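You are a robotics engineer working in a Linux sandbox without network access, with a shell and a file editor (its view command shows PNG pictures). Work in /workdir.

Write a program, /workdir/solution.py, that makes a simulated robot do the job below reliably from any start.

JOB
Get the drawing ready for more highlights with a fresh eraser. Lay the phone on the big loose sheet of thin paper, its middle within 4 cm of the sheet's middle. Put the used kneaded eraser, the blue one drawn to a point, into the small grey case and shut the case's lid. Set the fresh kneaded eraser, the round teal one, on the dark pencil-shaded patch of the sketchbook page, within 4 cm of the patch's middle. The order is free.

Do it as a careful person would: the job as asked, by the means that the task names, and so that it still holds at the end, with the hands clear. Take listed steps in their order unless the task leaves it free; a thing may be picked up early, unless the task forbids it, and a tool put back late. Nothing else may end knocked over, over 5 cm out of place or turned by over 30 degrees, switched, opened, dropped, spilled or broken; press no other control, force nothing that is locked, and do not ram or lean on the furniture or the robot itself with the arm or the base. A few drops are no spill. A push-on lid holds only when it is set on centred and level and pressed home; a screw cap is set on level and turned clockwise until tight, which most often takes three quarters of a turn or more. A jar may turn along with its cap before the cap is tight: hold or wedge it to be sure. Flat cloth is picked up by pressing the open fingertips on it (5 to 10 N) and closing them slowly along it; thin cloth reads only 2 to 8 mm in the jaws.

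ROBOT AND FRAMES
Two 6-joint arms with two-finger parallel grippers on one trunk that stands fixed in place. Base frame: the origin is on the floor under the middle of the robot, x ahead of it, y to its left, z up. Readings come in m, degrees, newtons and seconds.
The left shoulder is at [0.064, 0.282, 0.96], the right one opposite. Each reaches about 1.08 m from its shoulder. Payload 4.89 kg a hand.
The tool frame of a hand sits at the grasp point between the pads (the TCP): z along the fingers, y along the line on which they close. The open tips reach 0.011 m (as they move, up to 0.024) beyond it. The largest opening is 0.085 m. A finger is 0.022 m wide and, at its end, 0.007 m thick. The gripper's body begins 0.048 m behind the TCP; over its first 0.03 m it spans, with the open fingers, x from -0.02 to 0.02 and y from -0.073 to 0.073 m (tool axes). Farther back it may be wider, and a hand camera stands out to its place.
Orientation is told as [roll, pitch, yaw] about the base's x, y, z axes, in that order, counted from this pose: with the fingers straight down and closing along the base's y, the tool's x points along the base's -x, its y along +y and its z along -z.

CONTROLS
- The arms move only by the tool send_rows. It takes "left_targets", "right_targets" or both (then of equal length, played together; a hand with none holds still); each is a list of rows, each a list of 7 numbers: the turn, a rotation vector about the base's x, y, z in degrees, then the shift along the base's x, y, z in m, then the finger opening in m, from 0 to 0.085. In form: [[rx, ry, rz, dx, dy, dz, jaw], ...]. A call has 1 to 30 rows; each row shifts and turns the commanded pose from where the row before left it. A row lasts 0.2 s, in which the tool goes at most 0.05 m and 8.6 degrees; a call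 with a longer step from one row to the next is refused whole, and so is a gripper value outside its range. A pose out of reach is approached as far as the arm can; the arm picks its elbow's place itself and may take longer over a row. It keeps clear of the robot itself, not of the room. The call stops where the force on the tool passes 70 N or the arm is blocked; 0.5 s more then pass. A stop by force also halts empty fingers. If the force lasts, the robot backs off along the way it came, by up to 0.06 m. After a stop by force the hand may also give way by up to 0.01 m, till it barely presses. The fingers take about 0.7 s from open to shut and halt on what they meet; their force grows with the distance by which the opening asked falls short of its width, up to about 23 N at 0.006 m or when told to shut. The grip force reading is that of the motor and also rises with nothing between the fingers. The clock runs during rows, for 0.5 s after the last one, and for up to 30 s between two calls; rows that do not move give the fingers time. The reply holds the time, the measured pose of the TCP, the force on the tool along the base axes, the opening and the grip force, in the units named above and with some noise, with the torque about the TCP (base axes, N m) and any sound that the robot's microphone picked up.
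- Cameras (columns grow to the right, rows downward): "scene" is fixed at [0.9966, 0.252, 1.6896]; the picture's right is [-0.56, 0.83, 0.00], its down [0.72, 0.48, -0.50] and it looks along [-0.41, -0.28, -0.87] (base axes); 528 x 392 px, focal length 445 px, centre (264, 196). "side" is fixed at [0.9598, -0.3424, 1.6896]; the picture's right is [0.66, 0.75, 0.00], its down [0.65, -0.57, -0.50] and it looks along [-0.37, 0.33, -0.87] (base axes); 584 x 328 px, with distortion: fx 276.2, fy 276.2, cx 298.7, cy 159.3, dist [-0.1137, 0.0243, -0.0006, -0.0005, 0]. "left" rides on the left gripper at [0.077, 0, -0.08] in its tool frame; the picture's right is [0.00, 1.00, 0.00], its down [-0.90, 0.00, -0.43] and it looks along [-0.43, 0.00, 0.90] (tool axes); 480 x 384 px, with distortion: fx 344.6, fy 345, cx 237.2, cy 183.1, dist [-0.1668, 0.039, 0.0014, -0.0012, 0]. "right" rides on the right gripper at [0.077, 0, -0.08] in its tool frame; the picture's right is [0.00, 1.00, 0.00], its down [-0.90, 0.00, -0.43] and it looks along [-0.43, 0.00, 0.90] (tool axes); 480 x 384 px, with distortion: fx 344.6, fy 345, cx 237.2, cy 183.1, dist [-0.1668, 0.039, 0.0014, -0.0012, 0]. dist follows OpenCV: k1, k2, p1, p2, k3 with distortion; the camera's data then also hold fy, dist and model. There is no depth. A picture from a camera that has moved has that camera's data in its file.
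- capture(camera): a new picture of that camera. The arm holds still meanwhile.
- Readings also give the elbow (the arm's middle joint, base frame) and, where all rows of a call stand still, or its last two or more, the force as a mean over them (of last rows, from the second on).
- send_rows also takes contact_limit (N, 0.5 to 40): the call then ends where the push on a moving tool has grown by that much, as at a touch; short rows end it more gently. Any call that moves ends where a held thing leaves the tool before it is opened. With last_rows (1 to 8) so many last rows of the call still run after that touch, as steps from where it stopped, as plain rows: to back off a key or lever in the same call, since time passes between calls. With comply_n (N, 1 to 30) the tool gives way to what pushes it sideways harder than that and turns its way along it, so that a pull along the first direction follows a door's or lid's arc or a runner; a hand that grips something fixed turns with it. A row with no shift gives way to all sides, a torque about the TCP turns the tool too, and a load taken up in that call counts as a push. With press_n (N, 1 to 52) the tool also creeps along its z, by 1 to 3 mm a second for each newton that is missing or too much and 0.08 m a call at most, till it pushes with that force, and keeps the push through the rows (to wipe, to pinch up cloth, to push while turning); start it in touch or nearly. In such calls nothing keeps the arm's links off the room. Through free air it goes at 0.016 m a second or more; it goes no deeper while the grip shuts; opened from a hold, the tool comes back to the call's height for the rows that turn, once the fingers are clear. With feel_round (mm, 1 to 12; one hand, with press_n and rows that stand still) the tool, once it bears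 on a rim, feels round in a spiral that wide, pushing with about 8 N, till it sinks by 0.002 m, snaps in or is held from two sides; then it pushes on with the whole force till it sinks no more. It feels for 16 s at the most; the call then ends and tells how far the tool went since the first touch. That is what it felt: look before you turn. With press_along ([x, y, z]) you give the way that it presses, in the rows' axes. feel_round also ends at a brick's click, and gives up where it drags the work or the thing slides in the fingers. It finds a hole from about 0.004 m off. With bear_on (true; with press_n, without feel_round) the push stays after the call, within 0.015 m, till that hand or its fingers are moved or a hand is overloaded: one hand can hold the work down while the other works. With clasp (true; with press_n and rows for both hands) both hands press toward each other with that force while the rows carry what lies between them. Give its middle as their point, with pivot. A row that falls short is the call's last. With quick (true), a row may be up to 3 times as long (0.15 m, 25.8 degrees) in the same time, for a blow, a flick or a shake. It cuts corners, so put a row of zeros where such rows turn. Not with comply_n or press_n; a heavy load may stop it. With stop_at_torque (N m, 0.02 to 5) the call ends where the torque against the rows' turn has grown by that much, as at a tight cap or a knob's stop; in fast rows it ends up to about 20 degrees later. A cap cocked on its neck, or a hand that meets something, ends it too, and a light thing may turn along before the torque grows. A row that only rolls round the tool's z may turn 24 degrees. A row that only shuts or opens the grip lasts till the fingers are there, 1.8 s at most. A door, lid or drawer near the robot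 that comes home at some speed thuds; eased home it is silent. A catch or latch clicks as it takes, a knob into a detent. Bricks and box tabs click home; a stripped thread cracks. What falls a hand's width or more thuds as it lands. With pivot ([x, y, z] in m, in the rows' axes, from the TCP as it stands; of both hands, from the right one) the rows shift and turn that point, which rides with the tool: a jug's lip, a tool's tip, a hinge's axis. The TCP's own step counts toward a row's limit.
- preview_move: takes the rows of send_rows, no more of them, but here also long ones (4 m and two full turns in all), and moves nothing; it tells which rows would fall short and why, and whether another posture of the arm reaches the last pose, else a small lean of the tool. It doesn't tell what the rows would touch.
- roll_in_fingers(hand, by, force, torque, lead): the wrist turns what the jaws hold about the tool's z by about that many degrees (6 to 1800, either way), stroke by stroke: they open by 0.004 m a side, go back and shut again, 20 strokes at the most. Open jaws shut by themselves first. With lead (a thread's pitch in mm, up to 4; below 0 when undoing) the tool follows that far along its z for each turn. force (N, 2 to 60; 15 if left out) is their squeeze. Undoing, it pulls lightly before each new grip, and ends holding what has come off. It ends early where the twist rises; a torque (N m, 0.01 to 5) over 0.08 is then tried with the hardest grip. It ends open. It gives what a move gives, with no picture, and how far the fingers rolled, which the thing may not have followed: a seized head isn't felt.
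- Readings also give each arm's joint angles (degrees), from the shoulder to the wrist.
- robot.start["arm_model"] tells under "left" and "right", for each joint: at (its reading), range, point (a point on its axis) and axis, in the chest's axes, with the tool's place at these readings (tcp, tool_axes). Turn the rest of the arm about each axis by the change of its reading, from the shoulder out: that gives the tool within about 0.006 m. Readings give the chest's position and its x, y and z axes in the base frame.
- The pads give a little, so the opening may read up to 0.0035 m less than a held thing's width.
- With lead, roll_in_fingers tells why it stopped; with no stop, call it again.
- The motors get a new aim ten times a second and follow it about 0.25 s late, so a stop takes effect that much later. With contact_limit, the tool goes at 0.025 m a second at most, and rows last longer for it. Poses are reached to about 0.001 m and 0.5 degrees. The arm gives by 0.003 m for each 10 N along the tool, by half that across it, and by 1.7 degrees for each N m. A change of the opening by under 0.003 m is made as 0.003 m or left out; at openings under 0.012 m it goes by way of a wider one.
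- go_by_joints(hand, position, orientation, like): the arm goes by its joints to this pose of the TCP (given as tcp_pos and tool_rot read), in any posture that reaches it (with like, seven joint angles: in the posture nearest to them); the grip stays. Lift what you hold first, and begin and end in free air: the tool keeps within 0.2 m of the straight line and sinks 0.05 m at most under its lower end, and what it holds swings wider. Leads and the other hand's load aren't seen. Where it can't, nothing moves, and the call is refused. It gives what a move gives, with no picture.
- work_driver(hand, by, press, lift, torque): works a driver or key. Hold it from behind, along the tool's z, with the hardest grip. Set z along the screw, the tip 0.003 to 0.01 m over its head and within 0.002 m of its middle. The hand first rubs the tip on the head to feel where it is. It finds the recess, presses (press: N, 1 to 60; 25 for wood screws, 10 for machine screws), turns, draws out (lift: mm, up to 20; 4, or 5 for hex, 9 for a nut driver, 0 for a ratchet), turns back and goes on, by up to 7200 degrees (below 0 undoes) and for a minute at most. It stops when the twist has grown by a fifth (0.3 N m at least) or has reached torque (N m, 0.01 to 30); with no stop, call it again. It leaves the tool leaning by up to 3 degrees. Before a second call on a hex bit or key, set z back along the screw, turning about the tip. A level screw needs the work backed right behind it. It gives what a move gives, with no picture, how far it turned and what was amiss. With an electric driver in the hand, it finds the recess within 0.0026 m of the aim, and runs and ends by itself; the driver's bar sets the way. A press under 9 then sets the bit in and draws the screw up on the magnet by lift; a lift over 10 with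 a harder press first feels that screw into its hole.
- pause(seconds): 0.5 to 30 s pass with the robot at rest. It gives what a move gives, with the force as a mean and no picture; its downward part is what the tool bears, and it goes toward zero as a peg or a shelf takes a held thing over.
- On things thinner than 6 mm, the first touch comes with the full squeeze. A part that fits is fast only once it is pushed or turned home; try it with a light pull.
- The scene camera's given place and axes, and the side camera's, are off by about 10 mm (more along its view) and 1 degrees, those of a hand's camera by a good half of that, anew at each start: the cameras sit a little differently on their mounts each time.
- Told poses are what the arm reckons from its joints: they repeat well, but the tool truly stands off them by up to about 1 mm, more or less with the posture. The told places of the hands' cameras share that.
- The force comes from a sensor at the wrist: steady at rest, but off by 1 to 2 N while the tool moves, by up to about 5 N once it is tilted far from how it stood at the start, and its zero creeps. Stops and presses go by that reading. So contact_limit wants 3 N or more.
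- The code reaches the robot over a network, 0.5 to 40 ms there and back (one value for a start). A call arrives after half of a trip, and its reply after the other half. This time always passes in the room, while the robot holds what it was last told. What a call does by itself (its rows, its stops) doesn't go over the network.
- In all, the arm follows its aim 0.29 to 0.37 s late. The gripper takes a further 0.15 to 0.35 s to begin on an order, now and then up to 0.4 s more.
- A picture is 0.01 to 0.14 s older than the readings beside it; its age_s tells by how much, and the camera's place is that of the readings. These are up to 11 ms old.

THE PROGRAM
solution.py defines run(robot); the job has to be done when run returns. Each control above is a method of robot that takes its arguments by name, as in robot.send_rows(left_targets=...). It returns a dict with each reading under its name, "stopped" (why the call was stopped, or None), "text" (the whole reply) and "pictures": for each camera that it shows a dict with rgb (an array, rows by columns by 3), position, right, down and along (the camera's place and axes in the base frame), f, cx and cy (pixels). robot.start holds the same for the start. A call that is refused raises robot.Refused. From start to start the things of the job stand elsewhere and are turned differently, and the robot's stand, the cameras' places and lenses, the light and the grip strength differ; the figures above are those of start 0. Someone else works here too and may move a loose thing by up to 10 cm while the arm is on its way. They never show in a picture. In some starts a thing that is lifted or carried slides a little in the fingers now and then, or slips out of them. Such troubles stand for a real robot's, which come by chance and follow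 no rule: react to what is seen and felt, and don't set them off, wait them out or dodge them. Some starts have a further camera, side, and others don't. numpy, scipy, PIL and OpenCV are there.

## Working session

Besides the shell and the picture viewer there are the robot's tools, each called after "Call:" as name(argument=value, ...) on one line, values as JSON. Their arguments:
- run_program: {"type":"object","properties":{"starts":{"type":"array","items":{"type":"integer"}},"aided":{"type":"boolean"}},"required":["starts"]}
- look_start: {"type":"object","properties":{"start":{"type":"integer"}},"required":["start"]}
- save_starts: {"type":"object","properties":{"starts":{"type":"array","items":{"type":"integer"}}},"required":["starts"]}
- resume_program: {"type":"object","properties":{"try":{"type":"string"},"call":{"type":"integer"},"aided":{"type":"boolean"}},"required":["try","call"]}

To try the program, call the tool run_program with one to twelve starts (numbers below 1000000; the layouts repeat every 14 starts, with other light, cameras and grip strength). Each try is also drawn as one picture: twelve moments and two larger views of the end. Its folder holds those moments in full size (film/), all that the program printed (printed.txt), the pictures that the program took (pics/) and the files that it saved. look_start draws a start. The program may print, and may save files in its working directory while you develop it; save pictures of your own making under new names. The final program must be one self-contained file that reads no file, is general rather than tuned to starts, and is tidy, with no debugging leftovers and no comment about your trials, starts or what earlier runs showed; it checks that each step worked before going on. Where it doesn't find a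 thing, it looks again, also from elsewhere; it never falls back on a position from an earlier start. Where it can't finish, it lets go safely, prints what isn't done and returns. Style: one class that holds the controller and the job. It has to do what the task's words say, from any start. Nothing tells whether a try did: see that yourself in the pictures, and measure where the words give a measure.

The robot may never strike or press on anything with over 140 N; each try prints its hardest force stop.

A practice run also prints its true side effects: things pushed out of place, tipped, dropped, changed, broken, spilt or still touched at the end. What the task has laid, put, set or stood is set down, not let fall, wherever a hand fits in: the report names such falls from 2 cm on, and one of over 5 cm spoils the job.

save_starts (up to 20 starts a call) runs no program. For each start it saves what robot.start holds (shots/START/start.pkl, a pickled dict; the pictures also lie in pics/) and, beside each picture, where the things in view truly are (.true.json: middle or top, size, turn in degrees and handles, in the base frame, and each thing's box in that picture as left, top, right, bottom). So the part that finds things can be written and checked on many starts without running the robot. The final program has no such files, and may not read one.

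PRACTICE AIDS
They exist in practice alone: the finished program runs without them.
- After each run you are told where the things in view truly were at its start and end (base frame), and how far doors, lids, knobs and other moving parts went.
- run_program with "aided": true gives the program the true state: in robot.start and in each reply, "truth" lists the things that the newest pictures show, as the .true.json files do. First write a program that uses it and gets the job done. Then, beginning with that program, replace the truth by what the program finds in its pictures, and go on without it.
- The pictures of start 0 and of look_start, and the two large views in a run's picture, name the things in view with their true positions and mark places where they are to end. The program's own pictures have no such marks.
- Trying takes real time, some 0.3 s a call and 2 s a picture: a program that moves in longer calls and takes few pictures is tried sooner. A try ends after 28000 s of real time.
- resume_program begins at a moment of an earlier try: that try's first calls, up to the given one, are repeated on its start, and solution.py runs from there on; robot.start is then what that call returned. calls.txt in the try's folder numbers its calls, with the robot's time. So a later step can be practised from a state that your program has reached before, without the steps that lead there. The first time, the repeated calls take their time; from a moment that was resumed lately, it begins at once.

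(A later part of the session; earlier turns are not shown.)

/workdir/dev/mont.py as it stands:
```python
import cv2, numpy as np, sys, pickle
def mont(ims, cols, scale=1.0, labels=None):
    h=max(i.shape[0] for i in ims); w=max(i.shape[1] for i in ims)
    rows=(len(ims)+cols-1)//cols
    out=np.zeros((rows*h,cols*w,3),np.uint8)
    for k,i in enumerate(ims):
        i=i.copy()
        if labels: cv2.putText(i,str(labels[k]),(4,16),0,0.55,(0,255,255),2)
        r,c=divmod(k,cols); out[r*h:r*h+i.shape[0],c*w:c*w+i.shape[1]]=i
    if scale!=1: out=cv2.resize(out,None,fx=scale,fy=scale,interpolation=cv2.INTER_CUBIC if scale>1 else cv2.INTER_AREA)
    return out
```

View /workdir/dev/a.png

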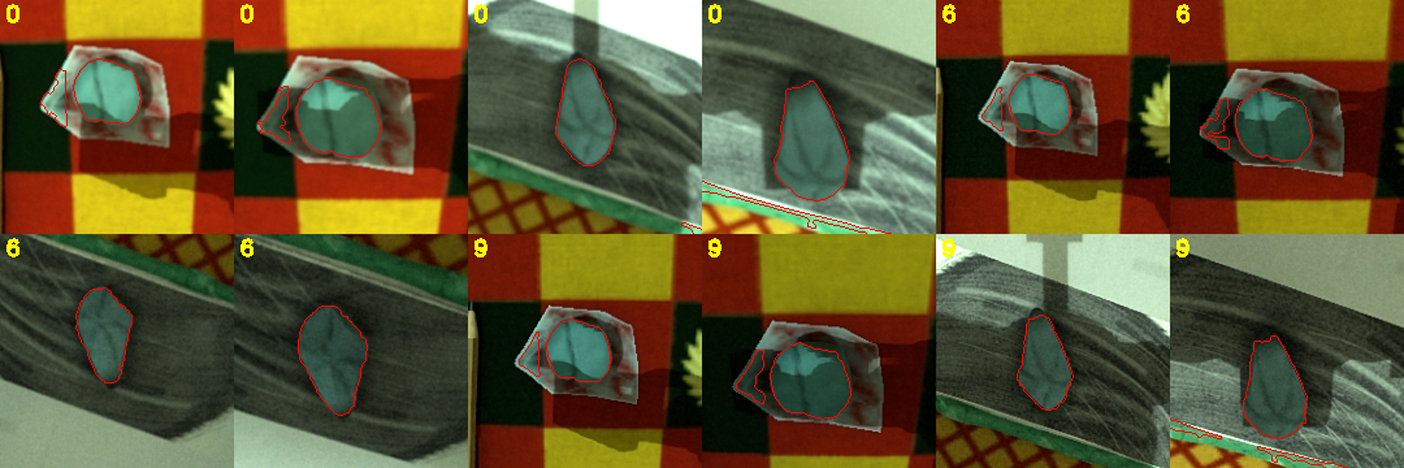

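```bash
cd /workdir; ls -la . dev data | head -100; cat dev/p1.py
```

```text
.:
total 40
drwxr-xr-x  8 agent agent 4096 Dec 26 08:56 .
drwxr-xr-x 22 root  root  4096 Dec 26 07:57 ..
drwxr-xr-x  2 agent agent 4096 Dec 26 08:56 data
drwxr-xr-x  2 agent agent 4096 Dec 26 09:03 dev
drwxr-xr-x  2 agent agent 4096 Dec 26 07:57 pics
drwxr-xr-x 16 agent agent 4096 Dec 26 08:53 runs
drwxr-xr-x 36 agent agent 4096 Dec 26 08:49 shots
-rw-r--r--  1 agent agent 5218 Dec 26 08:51 solution.py
drwxr-xr-x  3 agent agent 4096 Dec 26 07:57 start0

data:
total 87636
drwxr-xr-x 2 agent agent     4096 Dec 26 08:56 .
drwxr-xr-x 8 agent agent     4096 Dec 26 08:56 ..
-rw-r--r-- 1 agent agent     1129 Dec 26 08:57 mounts.pkl
-rw-r--r-- 1 agent agent 14952329 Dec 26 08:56 v0.pkl
-rw-r--r-- 1 agent agent 14951839 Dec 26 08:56 v13.pkl
-rw-r--r-- 1 agent agent 14952012 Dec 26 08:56 v21.pkl
-rw-r--r-- 1 agent agent 14951922 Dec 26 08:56 v24.pkl
-rw-r--r-- 1 agent agent 14952466 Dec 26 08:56 v6.pkl
-rw-r--r-- 1 agent agent 14952206 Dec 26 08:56 v9.pkl

dev:
total 10416
drwxr-xr-x 2 agent agent    4096 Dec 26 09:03 .
drwxr-xr-x 8 agent agent    4096 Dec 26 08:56 ..
-rw-r--r-- 1 agent agent 1012191 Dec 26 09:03 a.png
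-rw-r--r-- 1 agent agent 2440995 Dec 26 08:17 b.png
-rw-r--r-- 1 agent agent    2123 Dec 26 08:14 base.py
-rw-r--r-- 1 agent agent    1202 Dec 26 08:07 geo.py
-rw-r--r-- 1 agent agent     563 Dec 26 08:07 mont.py
-rw-r--r-- 1 agent agent 1320821 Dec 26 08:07 o.png
-rw-r--r-- 1 agent agent    6199 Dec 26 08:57 p1.py
-rw-r--r-- 1 agent agent   11238 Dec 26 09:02 p2.py
-rw-r--r-- 1 agent agent    3116 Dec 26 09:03 p3.py
-rw-r--r-- 1 agent agent     644 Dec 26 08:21 pm.py
-rw-r--r-- 1 agent agent 2217201 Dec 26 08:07 scene_a.png
-rw-r--r-- 1 agent agent 2279766 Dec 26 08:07 scene_b.png
-rw-r--r-- 1 agent agent  755544 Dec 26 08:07 scene_c.png
-rw-r--r-- 1 agent agent    1092 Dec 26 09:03 t_b.py
-rw-r--r-- 1 agent agent    2080 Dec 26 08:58 t_c.py
-rw-r--r-- 1 agent agent    1000 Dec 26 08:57 t_f.py
-rw-r--r-- 1 agent agent    1560 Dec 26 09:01 t_s.py
-rw-r--r-- 1 agent agent     267 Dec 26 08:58 t_v.py
-rw-r--r-- 1 agent agent  556963 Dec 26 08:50 z.png
import numpy as np, cv2, pickle, time
from scipy.optimize import least_squares
from scipy.spatial.transform import Rotation
class P:
    def __init__(self):
        self.mount={'left':np.zeros(6),'right':np.zeros(6)}; self.table=0.76
    def make_view(self,hand,picture):
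        rgb=picture['rgb'].astype(np.float32)
        return dict(hand=hand,rgb=rgb,place=np.array(picture['position'],float),
            axes=Rotation.from_matrix(np.array([picture[k] for k in ('right','down','along')],float).T).as_matrix(),
            K=np.array([[picture['f'],0,picture['cx']],[0,picture.get('fy',picture['f']),picture['cy']],[0,0,1.0]]),
            dist=np.array(picture.get('dist',np.zeros(5)),float),tag=picture.get('tag'),tcp=picture.get('tcp'),w=picture.get('w'))
    def camera(self,view,mount=None):
        mount=self.mount[view['hand']] if mount is None else mount
        return view['place']+view['axes']@mount[3:], view['axes']@Rotation.from_rotvec(mount[:3]).as_matrix()
    def project(self,view,points):
        place,axes=self.camera(view)
        local=(np.asarray(points)-place)@axes
        depth=np.maximum(local[...,2],1e-3)
        x,y=np.clip(local[...,0]/depth,-2,2),np.clip(local[...,1]/depth,-2,2)
        k1,k2,p1,p2,k3=view['dist']; r2=x*x+y*y
        gain=1+r2*(k1+r2*(k2+r2*k3))
        u=x*gain+2*p1*x*y+p2*(r2+2*x*x); v=y*gain+p1*(r2+2*y*y)+2*p2*x*y
        K=view['K']
        return np.stack([K[0,0]*u+K[0,2],K[1,1]*v+K[1,2]],-1)
    def rays(self,view,pixels):
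        flat=cv2.undistortPointsIter(np.asarray(pixels,float).reshape(-1,1,2),view['K'],view['dist'],None,None,(cv2.TERM_CRITERIA_COUNT,20,0)).reshape(-1,2)
        return np.c_[flat,np.ones(len(flat))]
    def on_plane(self,view,pixels,height):
        place,axes=self.camera(view); d=self.rays(view,pixels)@axes.T
        return place+d*((height-place[2])/d[:,2])[:,None]
    def plan_view(self,view,image,centre,half,res,height,fill=0):
        steps=np.arange(-round(half/res),round(half/res)+1)*res
        X,Y=np.meshgrid(centre[0]+steps,centre[1]+steps)
        uv=self.project(view,np.stack([X,Y,np.full_like(X,height)],-1)).astype(np.float32)
        return cv2.remap(image,uv[...,0],uv[...,1],cv2.INTER_LINEAR,borderValue=fill)
    def calibrate(self,views,centre,verbose=False):
        hand=views[0]['hand']; res=0.001; half=0.26; size=14; 
        layers=[]
        for v in views:
            rgb=cv2.GaussianBlur(v['rgb'],(0,0),0.7)
            log=np.log(rgb[...,1]+0.5*rgb[...,0]+8)
            cloth=((rgb[...,2]<0.55*rgb[...,0])&(rgb[...,0]>25)&(rgb[...,0]>0.95*rgb[...,1])).astype(np.float32)
            layers.append(np.dstack([log,cloth]))
        matches=[]
        def match(i,j,reach):
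            maps=[]
            for k in (i,j):
                m=self.plan_view(views[k],layers[k],centre,half,res,self.table)
                maps.append((cv2.GaussianBlur(m[...,0],(0,0),1.0)-cv2.GaussianBlur(m[...,0],(0,0),4),cv2.blur(m[...,1],(2*size+9,2*size+9))))
            (a,ma),(b,mb)=maps; n=len(a); edge=size+reach+1; found=[]
            for r in range(edge,n-edge,20):
                for c in range(edge,n-edge,20):
                    if min(ma[r,c],mb[r,c])<0.9: continue
                    s=cv2.matchTemplate(b[r-size-reach:r+size+reach+1,c-size-reach:c+size+reach+1],a[r-size:r+size+1,c-size:c+size+1],cv2.TM_CCOEFF_NORMED)
                    y,x=np.unravel_index(s.argmax(),s.shape)
                    if s[y,x]<0.8 or not (0<y<2*reach and 0<x<2*reach): continue
                    hx=s[y,x-1]-2*s[y,x]+s[y,x+1]; hy=s[y-1,x]-2*s[y,x]+s[y+1,x]; hxy=(s[y+1,x+1]+s[y-1,x-1]-s[y+1,x-1]-s[y-1,x+1])/4
                    H=np.array([[hx,hxy],[hxy,hy]])
                    if np.linalg.eigvalsh(H)[1]>-0.03: continue
                    d=-np.linalg.solve(H,[(s[y,x+1]-s[y,x-1])/2,(s[y+1,x]-s[y-1,x])/2])
                    found.append([c,r,c+x-reach+d[0],r+y-reach+d[1]])
            if len(found)<8: return None
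            f=(np.array(found)-n//2)*res+np.tile(centre[:2],2); z=np.full((len(f),1),self.table)
            return i,j,self.rays(views[i],self.project(views[i],np.c_[f[:,:2],z])),self.rays(views[j],self.project(views[j],np.c_[f[:,2:],z]))
        def gaps(x):
            cams=[self.camera(v,x[:6]) for v in views]; out=[]
            for i,j,ri,rj in matches:
                ends=[]
                for k,r in ((i,ri),(j,rj)):
                    d=r@cams[k][1].T; ends.append(cams[k][0][:2]+d[:,:2]*((x[6]-cams[k][0][2])/d[:,2])[:,None])
                out.append((ends[0]-ends[1]).ravel()*0.6/(cams[i][0][2]+cams[j][0][2]-2*x[6]))
            return np.concatenate(out)
        def solve():
            spread=np.array([0.01]*3+[0.006]*3+[0.01]); mean=np.r_[np.zeros(6),0.76]
            def misfit(x):
                g=gaps(x)/0.0003
                return np.r_[np.sign(g)*np.sqrt(np.log1p(g*g)/20),(x-mean)/spread]
            r=least_squares(misfit,np.r_[self.mount[hand],self.table],x_scale=spread)
            self.mount[hand]=r.x[:6]; self.table=r.x[6]
            if verbose: print('   ',sum(len(m[2]) for m in matches),np.round(np.degrees(r.x[:3]),2),np.round(r.x[3:]*1000,1),'med',round(np.median(abs(gaps(r.x)))*1000,3))
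            return r.x
        for j in range(1,len(views)):
            matches+= [m for m in (match(i,j,6) for i in range(j)) if m]
            if matches: solve()
        matches=[m for m in (match(i,j,3) for j in range(len(views)) for i in range(j)) if m]
        x=solve()
        return sum(len(m[2]) for m in matches),np.median(abs(gaps(x)))
def data(s):
    V,T=pickle.load(open(f'/workdir/data/v{s}.pkl','rb')); p=P()
    return p,[p.make_view(v['hand'],v) for v in V],T
if __name__=='__main__':
    out={}
    for s in (0,6,9,13,21,24):
        p,V,T=data(s)
        for h,c in (('right',[0.42,-0.10]),('left',[0.42,0.42])):
            t=time.time(); p.table=0.76
            r=p.calibrate([v for v in V if v['hand']==h and v['tag']=='cal'],np.array(c),verbose=(s==0))
            print(s,h,r[0],round(r[1]*1000,3),np.round(np.degrees(p.mount[h][:3]),2),np.round(p.mount[h][3:]*1000,1),round(p.table,4),round(time.time()-t,1))
        out[s]=p.mount
    pickle.dump(out,open('/workdir/data/mounts.pkl','wb'))
```

```bash
cd /workdir; cat dev/p2.py; cat dev/p3.py
```

```text
from p1 import *
PAPER=0.005
PHONE=(0.161,0.0775,0.012)
SHEET=(0.438,0.277)
CASE=(0.063,0.053,0.026)
HINGE=np.array([0.027,0.027]); LID=0.056
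PATCH=np.array([(-0.096,-0.028),(0.099,-0.028),(0.095,-0.010),(0.085,0.008),(0.069,0.024),(0.051,0.035),(0.035,0.040),(-0.053,0.040),(-0.069,0.022),(-0.084,0.002)])
class Q(P):
    def __init__(self):
        P.__init__(self); self.white={'left':None,'right':None}
    @staticmethod
    def tip_reach(width):
        return 0.011+0.0575*(np.sqrt(1-(0.643-(0.085-width)/0.115)**2)-0.766)
    @staticmethod
    def turn(yaw):
        return Rotation.from_euler('z',yaw,degrees=True).as_matrix()
    def balance(self,hand,views):
        rgb=np.vstack([cv2.blur(v['rgb'],(5,5))[::4,::4].reshape(-1,3) for v in views if v['hand']==hand])
        grey=rgb[(rgb.min(1)>0.62*rgb.max(1))&(rgb.max(1)>60)&(rgb.max(1)<245)]
        grey=grey[grey[:,1]>=np.percentile(grey[:,1],65)]
        self.white[hand]=np.median(grey/grey[:,1:2],0)*np.median(grey[:,1])
    def layers(self,view):
        if 'light' not in view:
            white=self.white[view['hand']]
            rgb=(cv2.GaussianBlur(view['rgb'],(0,0),0.8)+2)/white.astype(np.float32)
            view['colour']=rgb
            view['light']=np.log(rgb.max(2)+0.04)
            view['cloth']=np.clip((0.76-rgb[...,2]/rgb[...,:2].max(2))/0.2,0,1)
            free=np.ones(rgb.shape[:2],np.uint8); free[[0,1,-1,-2]]=0; free[:,[0,1,-1,-2]]=0
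            tcp,R=view['tcp']; y=view['w']/2; e=self.tip_reach(view['w'])
            for part in ([(0.012,y-0.001,e),(0.012,y+0.008,e),(0.009,y+0.015,e-0.005),(0.012,y-0.001,e-0.04),(0.012,y+0.015,e-0.04)],
                         [(0.02,y,e-0.038),(0.02,y+0.015,e-0.038),(0.015,y+0.033,e-0.047),(0.015,0.072,-0.055),(0.02,y*0.7,-0.045)]):
                for side in (-1,1):
                    pts=np.array([(s*a,side*b,c) for a,b,c in part for s in (-1,1)])
                    cv2.fillConvexPoly(free,cv2.convexHull(self.project(view,tcp+pts@R.T).round().astype(np.int32)),0)
            view['free']=cv2.erode(free,np.ones((5,5),np.uint8)).astype(np.float32)
        return view
    @staticmethod
    def slab(length,width,corner,heights):
        arc=np.radians([0,45,90])
        ring=[((length/2-corner)*sx+corner*np.cos(a+k*np.pi/2),(width/2-corner)*sy+corner*np.sin(a+k*np.pi/2))
              for k,(sx,sy) in enumerate(((1,1),(-1,1),(-1,-1),(1,-1))) for a in arc]
        return np.array([(x,y,z) for z in heights for x,y in ring])
    def solids(self,name,pose):
        if name=='sheet': parts=[self.slab(*SHEET,0.001,[PAPER])]
        elif name=='patch': parts=[np.c_[PATCH,np.full(len(PATCH),PAPER)]]
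        elif name=='phone': parts=[self.slab(*PHONE[:2],0.009,[PAPER+0.002,PAPER+0.010])]
        else:
            a=np.radians(pose[3]); along=np.array([-np.cos(a),np.sin(a)]); across=np.array([np.sin(a),np.cos(a)])
            lid=[(x,*(HINGE+s*along+t*across)) for x in (-0.032,0.032) for s in (0.001,LID) for t in (-0.001,0.001)]
            parts=[self.slab(*CASE[:2],0.005,[0.001,CASE[2]]),np.array(lid)]
        return [p@self.turn(pose[2]).T+[pose[0],pose[1],self.table] for p in parts]
    def evidence(self,name,light_in,light_out,cloth_in,cloth_out):
        step=light_out-light_in
        if name=='phone': return np.clip(step/0.9,0,1)
        if name=='patch': return np.clip(step/0.35,0,1)*(1-cloth_in)*(1-cloth_out)
        if name=='sheet': return np.maximum(cloth_out,np.clip(step/0.09,0,1))*(1-cloth_in)*(light_in>-0.9)
        return np.maximum(cloth_out,0.6*np.clip(abs(step)/0.3,0,1))*(1-cloth_in)*(light_in>-1.9)
    def sweep(self,name,views,centre,half,count=3):
        res=0.002 if name=='case' else 0.003
        gap={'sheet':2.0,'patch':1.7,'phone':1.3,'case':1.5}[name]
        solids=self.solids(name,(0,0,0,120)); marks=[]
        rings=[solids[0][:12],solids[0][12:],solids[1][[6,2]]] if name=='case' else [solids[0][-12:]]
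        for ring in rings:
            pitch={'sheet':0.03,'case':0.011}.get(name,0.014)
            for a,b in zip(ring,np.roll(ring,-1,0) if len(ring)>2 else ring[1:]):
                n=round(np.linalg.norm(b-a)/pitch)
                marks+=[(*(a+(b-a)*(k+0.5)/n),np.degrees(np.arctan2(a[0]-b[0],b[1]-a[1]))) for k in range(n)]
        marks=np.array(marks)
        pad=int(np.hypot(marks[:,0],marks[:,1]).max()/res)+2; n=round(half/res); size=2*(n+pad)+1
        maps={}
        for z in set(marks[:,2]):
            total=np.zeros((16,size,size),np.float32); seen=np.zeros_like(total)
            for v in views:
                self.layers(v)
                m=self.plan_view(v,np.dstack([v['light'],v['cloth'],v['free']]),centre,(n+pad)*res,res,z)
                m=cv2.GaussianBlur(m,(0,0),0.6)
                shifted=[cv2.warpAffine(m,np.array([[1,0,-gap*np.cos(a)],[0,1,-gap*np.sin(a)]]),(size,size)) for a in np.arange(16)*np.pi/8]
                for k in range(16):
                    o,i=shifted[k],shifted[k-8]; ok=np.minimum(o[...,2],i[...,2])>0.98
                    total[k]+=ok*self.evidence(name,i[...,0],o[...,0],i[...,1],o[...,1]); seen[k]+=ok
            maps[z]=(total+0.003)/(seen+0.01)
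        yaws={'sheet':np.arange(0,180,1.5),'phone':np.arange(0,180,4),'patch':np.arange(0,360,4),'case':np.arange(0,360,7.5)}[name]
        scores=np.zeros((len(yaws),2*n+1,2*n+1),np.float32)
        for score,yaw in zip(scores,yaws):
            spots=np.round(marks[:,:3]@self.turn(yaw).T/res).astype(int)+pad
            for (c,r,_),(_,_,z,normal) in zip(spots,marks):
                score+=maps[z][round((normal+yaw)/22.5)%16,r:r+2*n+1,c:c+2*n+1]
        found=[]
        for _ in range(count):
            k,r,c=np.unravel_index(scores.argmax(),scores.shape)
            found.append(np.array([centre[0]+(c-n)*res,centre[1]+(r-n)*res,yaws[k]]+[120.0]*(name=='case')))
            self.dbg=scores[k,r,c]/len(marks)
            scores[np.arange(k-4,k+5)%len(yaws),max(r-7,0):r+8,max(c-7,0):c+8]=0
        return found
    def silhouette(self,name,pose,view):
        solids=self.solids(name,pose); flat=[self.project(view,s).astype(np.float32) for s in solids]
        hulls=[cv2.convexHull(f,returnPoints=False).ravel() for f in flat]
        spans=[]; start=0; pitch=0.008 if name in ('sheet','patch') else 0.003
        for k,(solid,hull) in enumerate(zip(solids,hulls)):
            for a,b in zip(hull,np.roll(hull,-1)):
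                n=int(np.linalg.norm(solid[a]-solid[b])/pitch)
                spans+=[(k,start+a,start+b,(i+0.5)/n) for i in range(n)]
            start+=len(solid)
        part,a,b,t=np.array(spans).T; a=a.astype(int); b=b.astype(int); t=t[:,None]
        corners=np.vstack(solids); points=corners[a]*(1-t)+corners[b]*t
        pixels=self.project(view,points); tangent=self.project(view,points+0.01*(corners[b]-corners[a]))-pixels
        normals=tangent[:,::-1]*[1,-1]/(np.linalg.norm(tangent,axis=1,keepdims=True)+1e-9)
        keep=np.ones(len(a),bool)
        for k,(f,hull) in enumerate(zip(flat,hulls) if len(solids)>1 else ()):
            keep&=[p==k or cv2.pointPolygonTest(f[hull],tuple(map(float,x)),True)<-2 for p,x in zip(part,pixels+2*normals)]
        return a[keep],b[keep],t[keep],pixels[keep],normals[keep]
    @staticmethod
    def sample(image,pixels):
        p=pixels.astype(np.float32)
        return cv2.remap(image,p[...,0],p[...,1],cv2.INTER_LINEAR,borderValue=0)
    def refine(self,name,views,pose,reaches=(0.008,0.004,0.002)):
        pose=np.array(pose,float)
        for reach in reaches:
            edges=[]; rated=[]; total=0
            for v in views:
                self.layers(v)
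                a,b,t,pixels,normals=self.silhouette(name,pose,v); total+=len(a)
                scale=v['K'][0,0]/np.linalg.norm(self.camera(v)[0]-[pose[0],pose[1],self.table])
                n=int(2*max(reach*scale,2))+5
                steps=np.arange(-n,n+1)*0.5
                lines=pixels[:,None]+steps[None,:,None]*normals[:,None]
                ok=self.sample(v['free'],lines).min(1)>0.98
                if ok.sum()<5: continue
                light,cloth,blue=(self.sample(i,lines[ok]) for i in (v['light'],v['cloth'],np.ascontiguousarray(v['colour'][...,1 if name in ('phone','patch') else 2])))
                fits=self.evidence(name,light[:,:-10],light[:,10:],cloth[:,:-10],cloth[:,10:])
                slope=abs(blue[:,7:-3]-blue[:,3:-7])*(0.05+fits)*np.exp(-0.7*(steps[5:-5]/steps[-6])**2)
                k=slope[:,1:-1].argmax(1)+1; rows=np.arange(len(k))
                raw=abs(blue[:,7:-3]-blue[:,3:-7]); l,m,r=(raw[rows,k+i] for i in (-1,0,1))
                shift=steps[k+5]+0.5*np.clip((r-l)/(2*np.maximum(2*m-l-r,1e-6)),-1,1)
                edges.append((v,a[ok],b[ok],t[ok],pixels[ok]+shift[:,None]*normals[ok],normals[ok],fits[rows,k]))
            if not edges: return pose,0.0,0.0
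            def gaps(x):
                corners=np.vstack(self.solids(name,x[:-1]))
                return np.concatenate([((self.project(v,corners[a]*(1-t)+corners[b]*t)-seen)*normals).sum(1) for v,a,b,t,seen,normals,_ in edges])+x[-1]
            weight=np.concatenate([e[-1] for e in edges]); loose=3.0 if name in ('sheet','patch') else 0.8
            spread=np.array([0.01,0.01,5,4][:len(pose)]+[0.3]); start=np.r_[pose,0]
            def misfit(x):
                g=gaps(x)/loose
                return np.r_[np.sign(g)*np.sqrt(weight*np.log1p(g*g)),(x-start)/spread]
            x=least_squares(misfit,start,x_scale=spread,max_nfev=25,xtol=1e-4,ftol=1e-4).x; pose=x[:-1]
        self.dbg_edges=edges; self.dbg_grow=x[-1]
        return pose,float(np.mean(weight*(abs(gaps(x))<2*loose))),len(weight)/total
    def locate(self,name,views,centre,half):
        fits=[self.refine(name,views,p) for p in self.sweep(name,views,centre,half)]
        self.dbg_all=[round(f[1],2) for f in fits]
        return max(fits,key=lambda f:f[1]*min(1,2*f[2]+0.4))
def data2(s):
    V,T=pickle.load(open(f'/workdir/data/v{s}.pkl','rb')); p=Q(); p.mount=pickle.load(open('/workdir/data/mounts.pkl','rb'))[s]
    V=[p.make_view(v['hand'],v) for v in V]
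    for h in ('left','right'): p.balance(h,[v for v in V if v['tag']=='survey'])
    return p,V,T
def truth(T,name):
    if name=='phone': t=T['mobile phone']; return np.array(t['centre'][:2]+[t['yaw']+90])
    if name=='case': t=T['eraser case']; return np.array(t['centre'][:2]+[t['yaw']])
    c=np.array(T['thin paper sheet']['own_corners'])[:,:2]; d=c[2]-c[1]; y=np.degrees(np.arctan2(d[1],d[0]))
    if name=='sheet': return np.r_[(c[0]+c[2])/2,y]
    t=T['sketchbook']; y=t['yaw']+91
    return np.r_[t['centre'][:2]+(Q.turn(y)@[-0.116,-0.121,0])[:2],y-3]
def err(pose,t,name):
    m=180 if name in('phone','sheet') else 360
    return f"d {(pose[0]-t[0])*1e3:5.1f} {(pose[1]-t[1])*1e3:5.1f} {(pose[2]-t[2]+m/2)%m-m/2:5.1f}"+(f" lid {pose[3]:.0f}" if len(pose)>3 else '')
if __name__=='__main__':
    for s in (0,6,9,13,21,24):
        p,V,T=data2(s); S=[v for v in V if v['tag']=='survey']
        print(s,{h:np.round(w) for h,w in p.white.items()})
        for name in ('sheet','patch','phone','case'):
            t=time.time(); pose,q,vis=p.locate(name,S,(0.6,0.0),0.42)
            print('  ',name,err(pose,truth(T,name),name),'q',round(q,2),round(vis,2),p.dbg_all,round(time.time()-t,1),'s')
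from p2 import *
from mont import *
class Q3(Q):
    def key_side(self,view,pose):
        along=np.r_[np.linspace(0.009,0.015,4),np.linspace(0.033,0.047,8)]
        gapx=np.r_[np.linspace(0.020,0.028,4)]
        out=[]
        for sign in (1,-1):
            def dark(xs):
                pts=np.array([[(sign*x,-sign*y,PAPER+0.006) for y in np.linspace(0.036,0.044,33)] for x in xs])
                l=np.exp(self.sample(view['light'],self.project(view,pts@self.turn(pose[2]).T+[pose[0],pose[1],self.table])))
                return np.mean(1-l/l[:,-3:].mean(1,keepdims=True))*8
            out.append(dark(along)-dark(np.r_[gapx,0.0,0.003,0.052,0.055]))
        return out
    def pale(self,view,pose):
        out=[]
        for sign in (1,-1):
            pts=np.array([[(sign*x,sign*y,PAPER+0.012) for y in np.linspace(0.023,0.032,5)] for x in np.linspace(-0.064,-0.035,10)])
            out.append(np.mean(self.sample(view['light'],self.project(view,pts@self.turn(pose[2]).T+[pose[0],pose[1],self.table]))))
        return out
    def putty(self,view):
        self.layers(view)
        c=np.log(cv2.GaussianBlur(view['colour'],(0,0),0.6)); green=c[...,1]-c[...,0]; blue=c[...,2]-c[...,1]
        tint=green-0.35*blue
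        mask=(tint>0.165)&(tint<0.62)&(green>0.13)&(blue>-0.12-0.35*np.minimum(tint,0.45))&(blue<0.2)&(c[...,1]>-2.0)
        return cv2.morphologyEx(mask.astype(np.uint8),cv2.MORPH_OPEN,np.ones((3,3),np.uint8)),tint,blue
    def blobs(self,view,height):
        mask,tint,blue=self.putty(view); found=[]
        for contour in cv2.findContours(mask*(view['free']>0),cv2.RETR_EXTERNAL,cv2.CHAIN_APPROX_NONE)[0]:
            if len(contour)<16: continue
            inside=cv2.drawContours(np.zeros_like(mask),[contour],0,1,-1)>0
            outline=self.on_plane(view,contour[:,0],height)[:,:2]
            hull=cv2.convexHull((outline*1000).astype(np.float32)); m=cv2.moments(hull)
            if m['m00']<100: continue
            spread,axes=np.linalg.eigh(np.array([[m['mu20'],m['mu11']],[m['mu11'],m['mu02']]])/m['m00'])
            found.append(dict(centre=np.array([m['m10'],m['m01']])/m['m00']/1000,size=4*np.sqrt(spread[::-1])/1000,axis=axes[:,1],
                tint=float(np.median(tint[inside])),blue=float(np.median(blue[inside])),fill=cv2.contourArea(contour)/cv2.contourArea(cv2.convexHull(contour)),outline=hull[:,0]/1000,contour=contour,light=float(np.median(view['light'][inside]))))
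        return found
def data3(s):
    p,V,T=data2(s); p.__class__=Q3; return p,V,T
if __name__=='__main__':
    ims=[];L=[]
    for s in (0,6,9,13,21,24):
        p,V,T=data3(s); line=''
        for name in ('phone','case'):
            for v in [v for v in V if v['tag']==name]:
                t=truth(T,name); pose,q,vis=p.locate(name,[v],t[:2]+[0.03,0.02],0.12)
                line+=f"\n  {name} {err(pose,t,name)} q {q:.2f} vis {vis:.2f} {p.dbg_all}"
                if name=='phone':
                    if abs((pose[2]-t[2]+180)%360-180)>90: pose[2]+=180
                    line+=f" keys {np.round(p.key_side(v,pose),2)} pale {np.round(p.pale(v,pose),2)}"
        print(s,line)
```

```bash
cd /workdir; cat dev/base.py; cat solution.py | head -150; cat dev/pm.py
```

```text
import numpy as np, cv2, time, pickle
from scipy.spatial.transform import Rotation as Rot
R0=np.diag([-1.,1.,-1.])
def ori(yaw=0,pitch=0,roll=0):
    return Rot.from_euler('z',yaw,degrees=True).as_matrix()@Rot.from_euler('y',pitch,degrees=True).as_matrix()@Rot.from_euler('x',roll,degrees=True).as_matrix()@R0
class B:
    def __init__(s,robot):
        s.r=robot; s.last=robot.start; s.jaw={h:min(0.085,robot.start[h+'_width']) for h in ('left','right')}
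        s.T={}; s.note(robot.start); s.log=[]
    def note(s,rep):
        s.last={**s.last,**rep}
        tr=rep.get('truth')
        if tr:
            if isinstance(tr,dict): tr=tr.get('things',[])
            for t in tr: s.T[t['name']]=t
        return rep
    def pose(s,h):
        return np.array(s.last[h+'_tcp_pos'],float), Rot.from_euler('xyz',s.last[h+'_tool_rot'],degrees=True).as_matrix()@R0
    def show(s,h,tag=''):
        l=s.last
        print(tag,'t',l['time_s'],l[h+'_tcp_pos'],l[h+'_tool_rot'],'F',l[h+'_ft_force'],'M',l[h+'_moment'],'w',l[h+'_width'],l[h+'_grasp_force'],'stop',l['stopped'])
    def move(s,h,p=None,R=None,jaw=None,step=0.04,astep=7.5,hold=0,**kw):
        p0,Ra=s.pose(h)
        p=p0 if p is None else np.array(p,float); R=Ra if R is None else R
        if jaw is not None: s.jaw[h]=jaw
        rv=Rot.from_matrix(R@Ra.T).as_rotvec(degrees=True); d=p-p0
        n=int(max(1,np.ceil(np.linalg.norm(d)/step),np.ceil(np.linalg.norm(rv)/astep)))
        rows=[[*map(float,rv/n),*map(float,d/n),s.jaw[h]]]*n+[[0,0,0,0,0,0,s.jaw[h]]]*hold
        for i in range(0,len(rows),30):
            rep=s.note(s.r.send_rows(**{h+'_targets':rows[i:i+30]},**kw))
            if rep['stopped']: break
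        return rep
    def grip(s,h,jaw,n=4):
        s.jaw[h]=jaw
        return s.note(s.r.send_rows(**{h+'_targets':[[0,0,0,0,0,0,jaw]]*n}))
    def cap(s,c):
        rep=s.note(s.r.capture(camera=c)); return rep['pictures'][c]
    def look(s,h,target,dist,yaw,pitch=0):
        R=ori(yaw,pitch); cam=np.array(target)-R@np.array([-0.43,0,0.903])*dist
        s.move(h,cam-R@np.array([0.077,0,-0.08]),R); s.show(h,'look'); return s.cap(h)
import numpy as np, cv2, time, pickle
from scipy.spatial.transform import Rotation as Rot
R0=np.diag([-1.,1.,-1.])
def ori(yaw=0,pitch=0,roll=0):
    return Rot.from_euler('z',yaw,degrees=True).as_matrix()@Rot.from_euler('y',pitch,degrees=True).as_matrix()@Rot.from_euler('x',roll,degrees=True).as_matrix()@R0
class B:
    def __init__(s,robot):
        s.r=robot; s.last=robot.start; s.jaw={h:min(0.085,robot.start[h+'_width']) for h in ('left','right')}
        s.T={}; s.note(robot.start); s.log=[]
    def note(s,rep):
        s.last={**s.last,**rep}
        tr=rep.get('truth')
        if tr:
            if isinstance(tr,dict): tr=tr.get('things',[])
            for t in tr: s.T[t['name']]=t
        return rep
    def pose(s,h):
        return np.array(s.last[h+'_tcp_pos'],float), Rot.from_euler('xyz',s.last[h+'_tool_rot'],degrees=True).as_matrix()@R0
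    def show(s,h,tag=''):
        l=s.last
        print(tag,'t',l['time_s'],l[h+'_tcp_pos'],l[h+'_tool_rot'],'F',l[h+'_ft_force'],'M',l[h+'_moment'],'w',l[h+'_width'],l[h+'_grasp_force'],'stop',l['stopped'])
    def move(s,h,p=None,R=None,jaw=None,step=0.04,astep=7.5,hold=0,**kw):
        p0,Ra=s.pose(h)
        p=p0 if p is None else np.array(p,float); R=Ra if R is None else R
        if jaw is not None: s.jaw[h]=jaw
        rv=Rot.from_matrix(R@Ra.T).as_rotvec(degrees=True); d=p-p0
        n=int(max(1,np.ceil(np.linalg.norm(d)/step),np.ceil(np.linalg.norm(rv)/astep)))
        rows=[[*map(float,rv/n),*map(float,d/n),s.jaw[h]]]*n+[[0,0,0,0,0,0,s.jaw[h]]]*hold
        for i in range(0,len(rows),30):
            rep=s.note(s.r.send_rows(**{h+'_targets':rows[i:i+30]},**kw))
            if rep['stopped']: break
        return rep
    def grip(s,h,jaw,n=4):
        s.jaw[h]=jaw
        return s.note(s.r.send_rows(**{h+'_targets':[[0,0,0,0,0,0,jaw]]*n}))
    def cap(s,c):
        rep=s.note(s.r.capture(camera=c)); return rep['pictures'][c]
    def look(s,h,target,dist,yaw,pitch=0):
        R=ori(yaw,pitch); cam=np.array(target)-R@np.array([-0.43,0,0.903])*dist
        s.move(h,cam-R@np.array([0.077,0,-0.08]),R); s.show(h,'look'); return s.cap(h)
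import json
def aim(target,dist,yaw,pitch):
    R=ori(yaw,pitch); cam=np.array(target)-R@np.array([-0.43,0,0.903])*dist
    return cam-R@np.array([0.077,0,-0.08]),R
def both(b,goals):
    n=1;D={}
    for h,(p,R) in goals.items():
        p0,Ra=b.pose(h); rv=Rot.from_matrix(R@Ra.T).as_rotvec(degrees=True); d=p-p0; D[h]=(rv,d)
        n=int(max(n,np.ceil(np.linalg.norm(d)/0.04),np.ceil(np.linalg.norm(rv)/7.5)))
    rep=b.note(b.r.send_rows(**{h+'_targets':[[*map(float,rv/n),*map(float,d/n),b.jaw[h]]]*n+[[0,0,0,0,0,0,b.jaw[h]]]*2 for h,(rv,d) in D.items()}))
    if rep['stopped']: print(rep['stopped'])
    for h,(p,R) in goals.items():
        e=np.linalg.norm(b.pose(h)[0]-p)
        if e>0.003: print('short',h,p,e)
def run(robot):
    b=B(robot); V=[]
    def shot(h,tag):
        p=dict(b.cap(h)); p['hand']=h; p['tag']=tag; p['tcp']=b.pose(h); p['w']=b.last[h+'_width']; V.append(p)
    S={'right':[0.42,-0.10,0.76],'left':[0.42,0.42,0.76]}
    for yaw,pitch,dist in ((0,10,0.32),(15,10,0.32),(55,-8,0.30),(95,18,0.30),(-30,20,0.28),(-75,0,0.30)):
        both(b,{'right':aim(S['right'],dist,yaw+20,pitch),'left':aim(S['left'],dist,-yaw,pitch)})
        shot('right','cal'); shot('left','cal')
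    both(b,{'right':aim([0.42,-0.15,0.76],0.45,0,20),'left':aim([0.42,0.27,0.76],0.45,0,20)}); shot('right','survey'); shot('left','survey')
    both(b,{'right':aim([0.76,-0.15,0.76],0.48,0,5),'left':aim([0.78,0.25,0.76],0.48,0,5)}); shot('right','survey'); shot('left','survey')
    b.cap('scene')
    re=np.array(b.T['round kneaded eraser']['centre']); ph=np.array(b.T['mobile phone']['centre']); py=b.T['mobile phone']['yaw']+90
    py=(py+180)%360-180
    pe=np.array(b.T['pointed kneaded eraser']['centre']); ca=np.array(b.T['eraser case']['centre']); cy=b.T['eraser case']['yaw']
    both(b,{'left':aim(re,0.20,0,10)}); shot('left','round')
    both(b,{'left':(re*[1,1,0]+[0,0,0.83],ori(0))}); shot('left','round')
    both(b,{'left':(np.array([0.45,0.55,1.05]),ori(0))})
    sh=np.array(b.T['sketchbook']['centre'])
    both(b,{'right':aim(sh,0.45,py+40,10)}); shot('right','sheet')
    both(b,{'right':aim(ph,0.24,py,20)}); shot('right','phone')
    both(b,{'right':(ph*[1,1,0]+[0,0,0.83],ori(py))}); shot('right','phone')
    for k in range(3):
        p=ph*[1,1,0]+[0,0,0.83]; b.move('right',p,ori(py)); print(np.round((b.pose('right')[0]-p)*1000,1),b.last['right_tool_rot'],end='; ')
    print()
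    ey=py-73 if py>-45 else py+107
    both(b,{'right':aim(pe,0.20,ey,20)}); shot('right','pointed')
    both(b,{'right':(pe*[1,1,0]+[0,0,0.83],ori(ey))}); shot('right','pointed')
    both(b,{'right':aim(ca,0.26,20,10)}); shot('right','case')
    opts=[(cy+o+130)%360-130 for o in (50,-50,130,-130)]; gy=min(opts,key=lambda y:abs(y-35))
    both(b,{'right':aim(ca,0.22,gy+45,10)}); shot('right','case')
    both(b,{'right':(ca*[1,1,0]+[0,0,0.88],ori(gy))}); shot('right','case')
    b.jaw['right']=0.018
    both(b,{'right':(ca*[1,1,0]+[0,0,0.88],ori(gy))})
    both(b,{'right':(ca*[1,1,0]+[0,0,0.822],ori(gy))}); shot('right','case')
    pickle.dump((V,b.T),open('views.pkl','wb'))
import sys,glob,os; sys.path.insert(0,'/workdir/dev')
from geo import *; from mont import *
run=sys.argv[1]; pat=sys.argv[2] if len(sys.argv)>2 else '*'
a=int(sys.argv[3]) if len(sys.argv)>3 else 0; b=int(sys.argv[4]) if len(sys.argv)>4 else 999
sc=float(sys.argv[5]) if len(sys.argv)>5 else 0.75
d=glob.glob(f'/workdir/runs/{run}*')[0]
f=[x for x in sorted(glob.glob(f'{d}/pics/*_{pat}.png')) if a<=int(os.path.basename(x).split('_')[0])<=b]
print([os.path.basename(x)[:-4] for x in f])
cols=max(1,min(len(f),int(1500/(480*sc))))
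cv2.imwrite('/workdir/dev/a.png',mont([cv2.imread(x) for x in f],cols,sc,[os.path.basename(x)[:-4] for x in f]))
```

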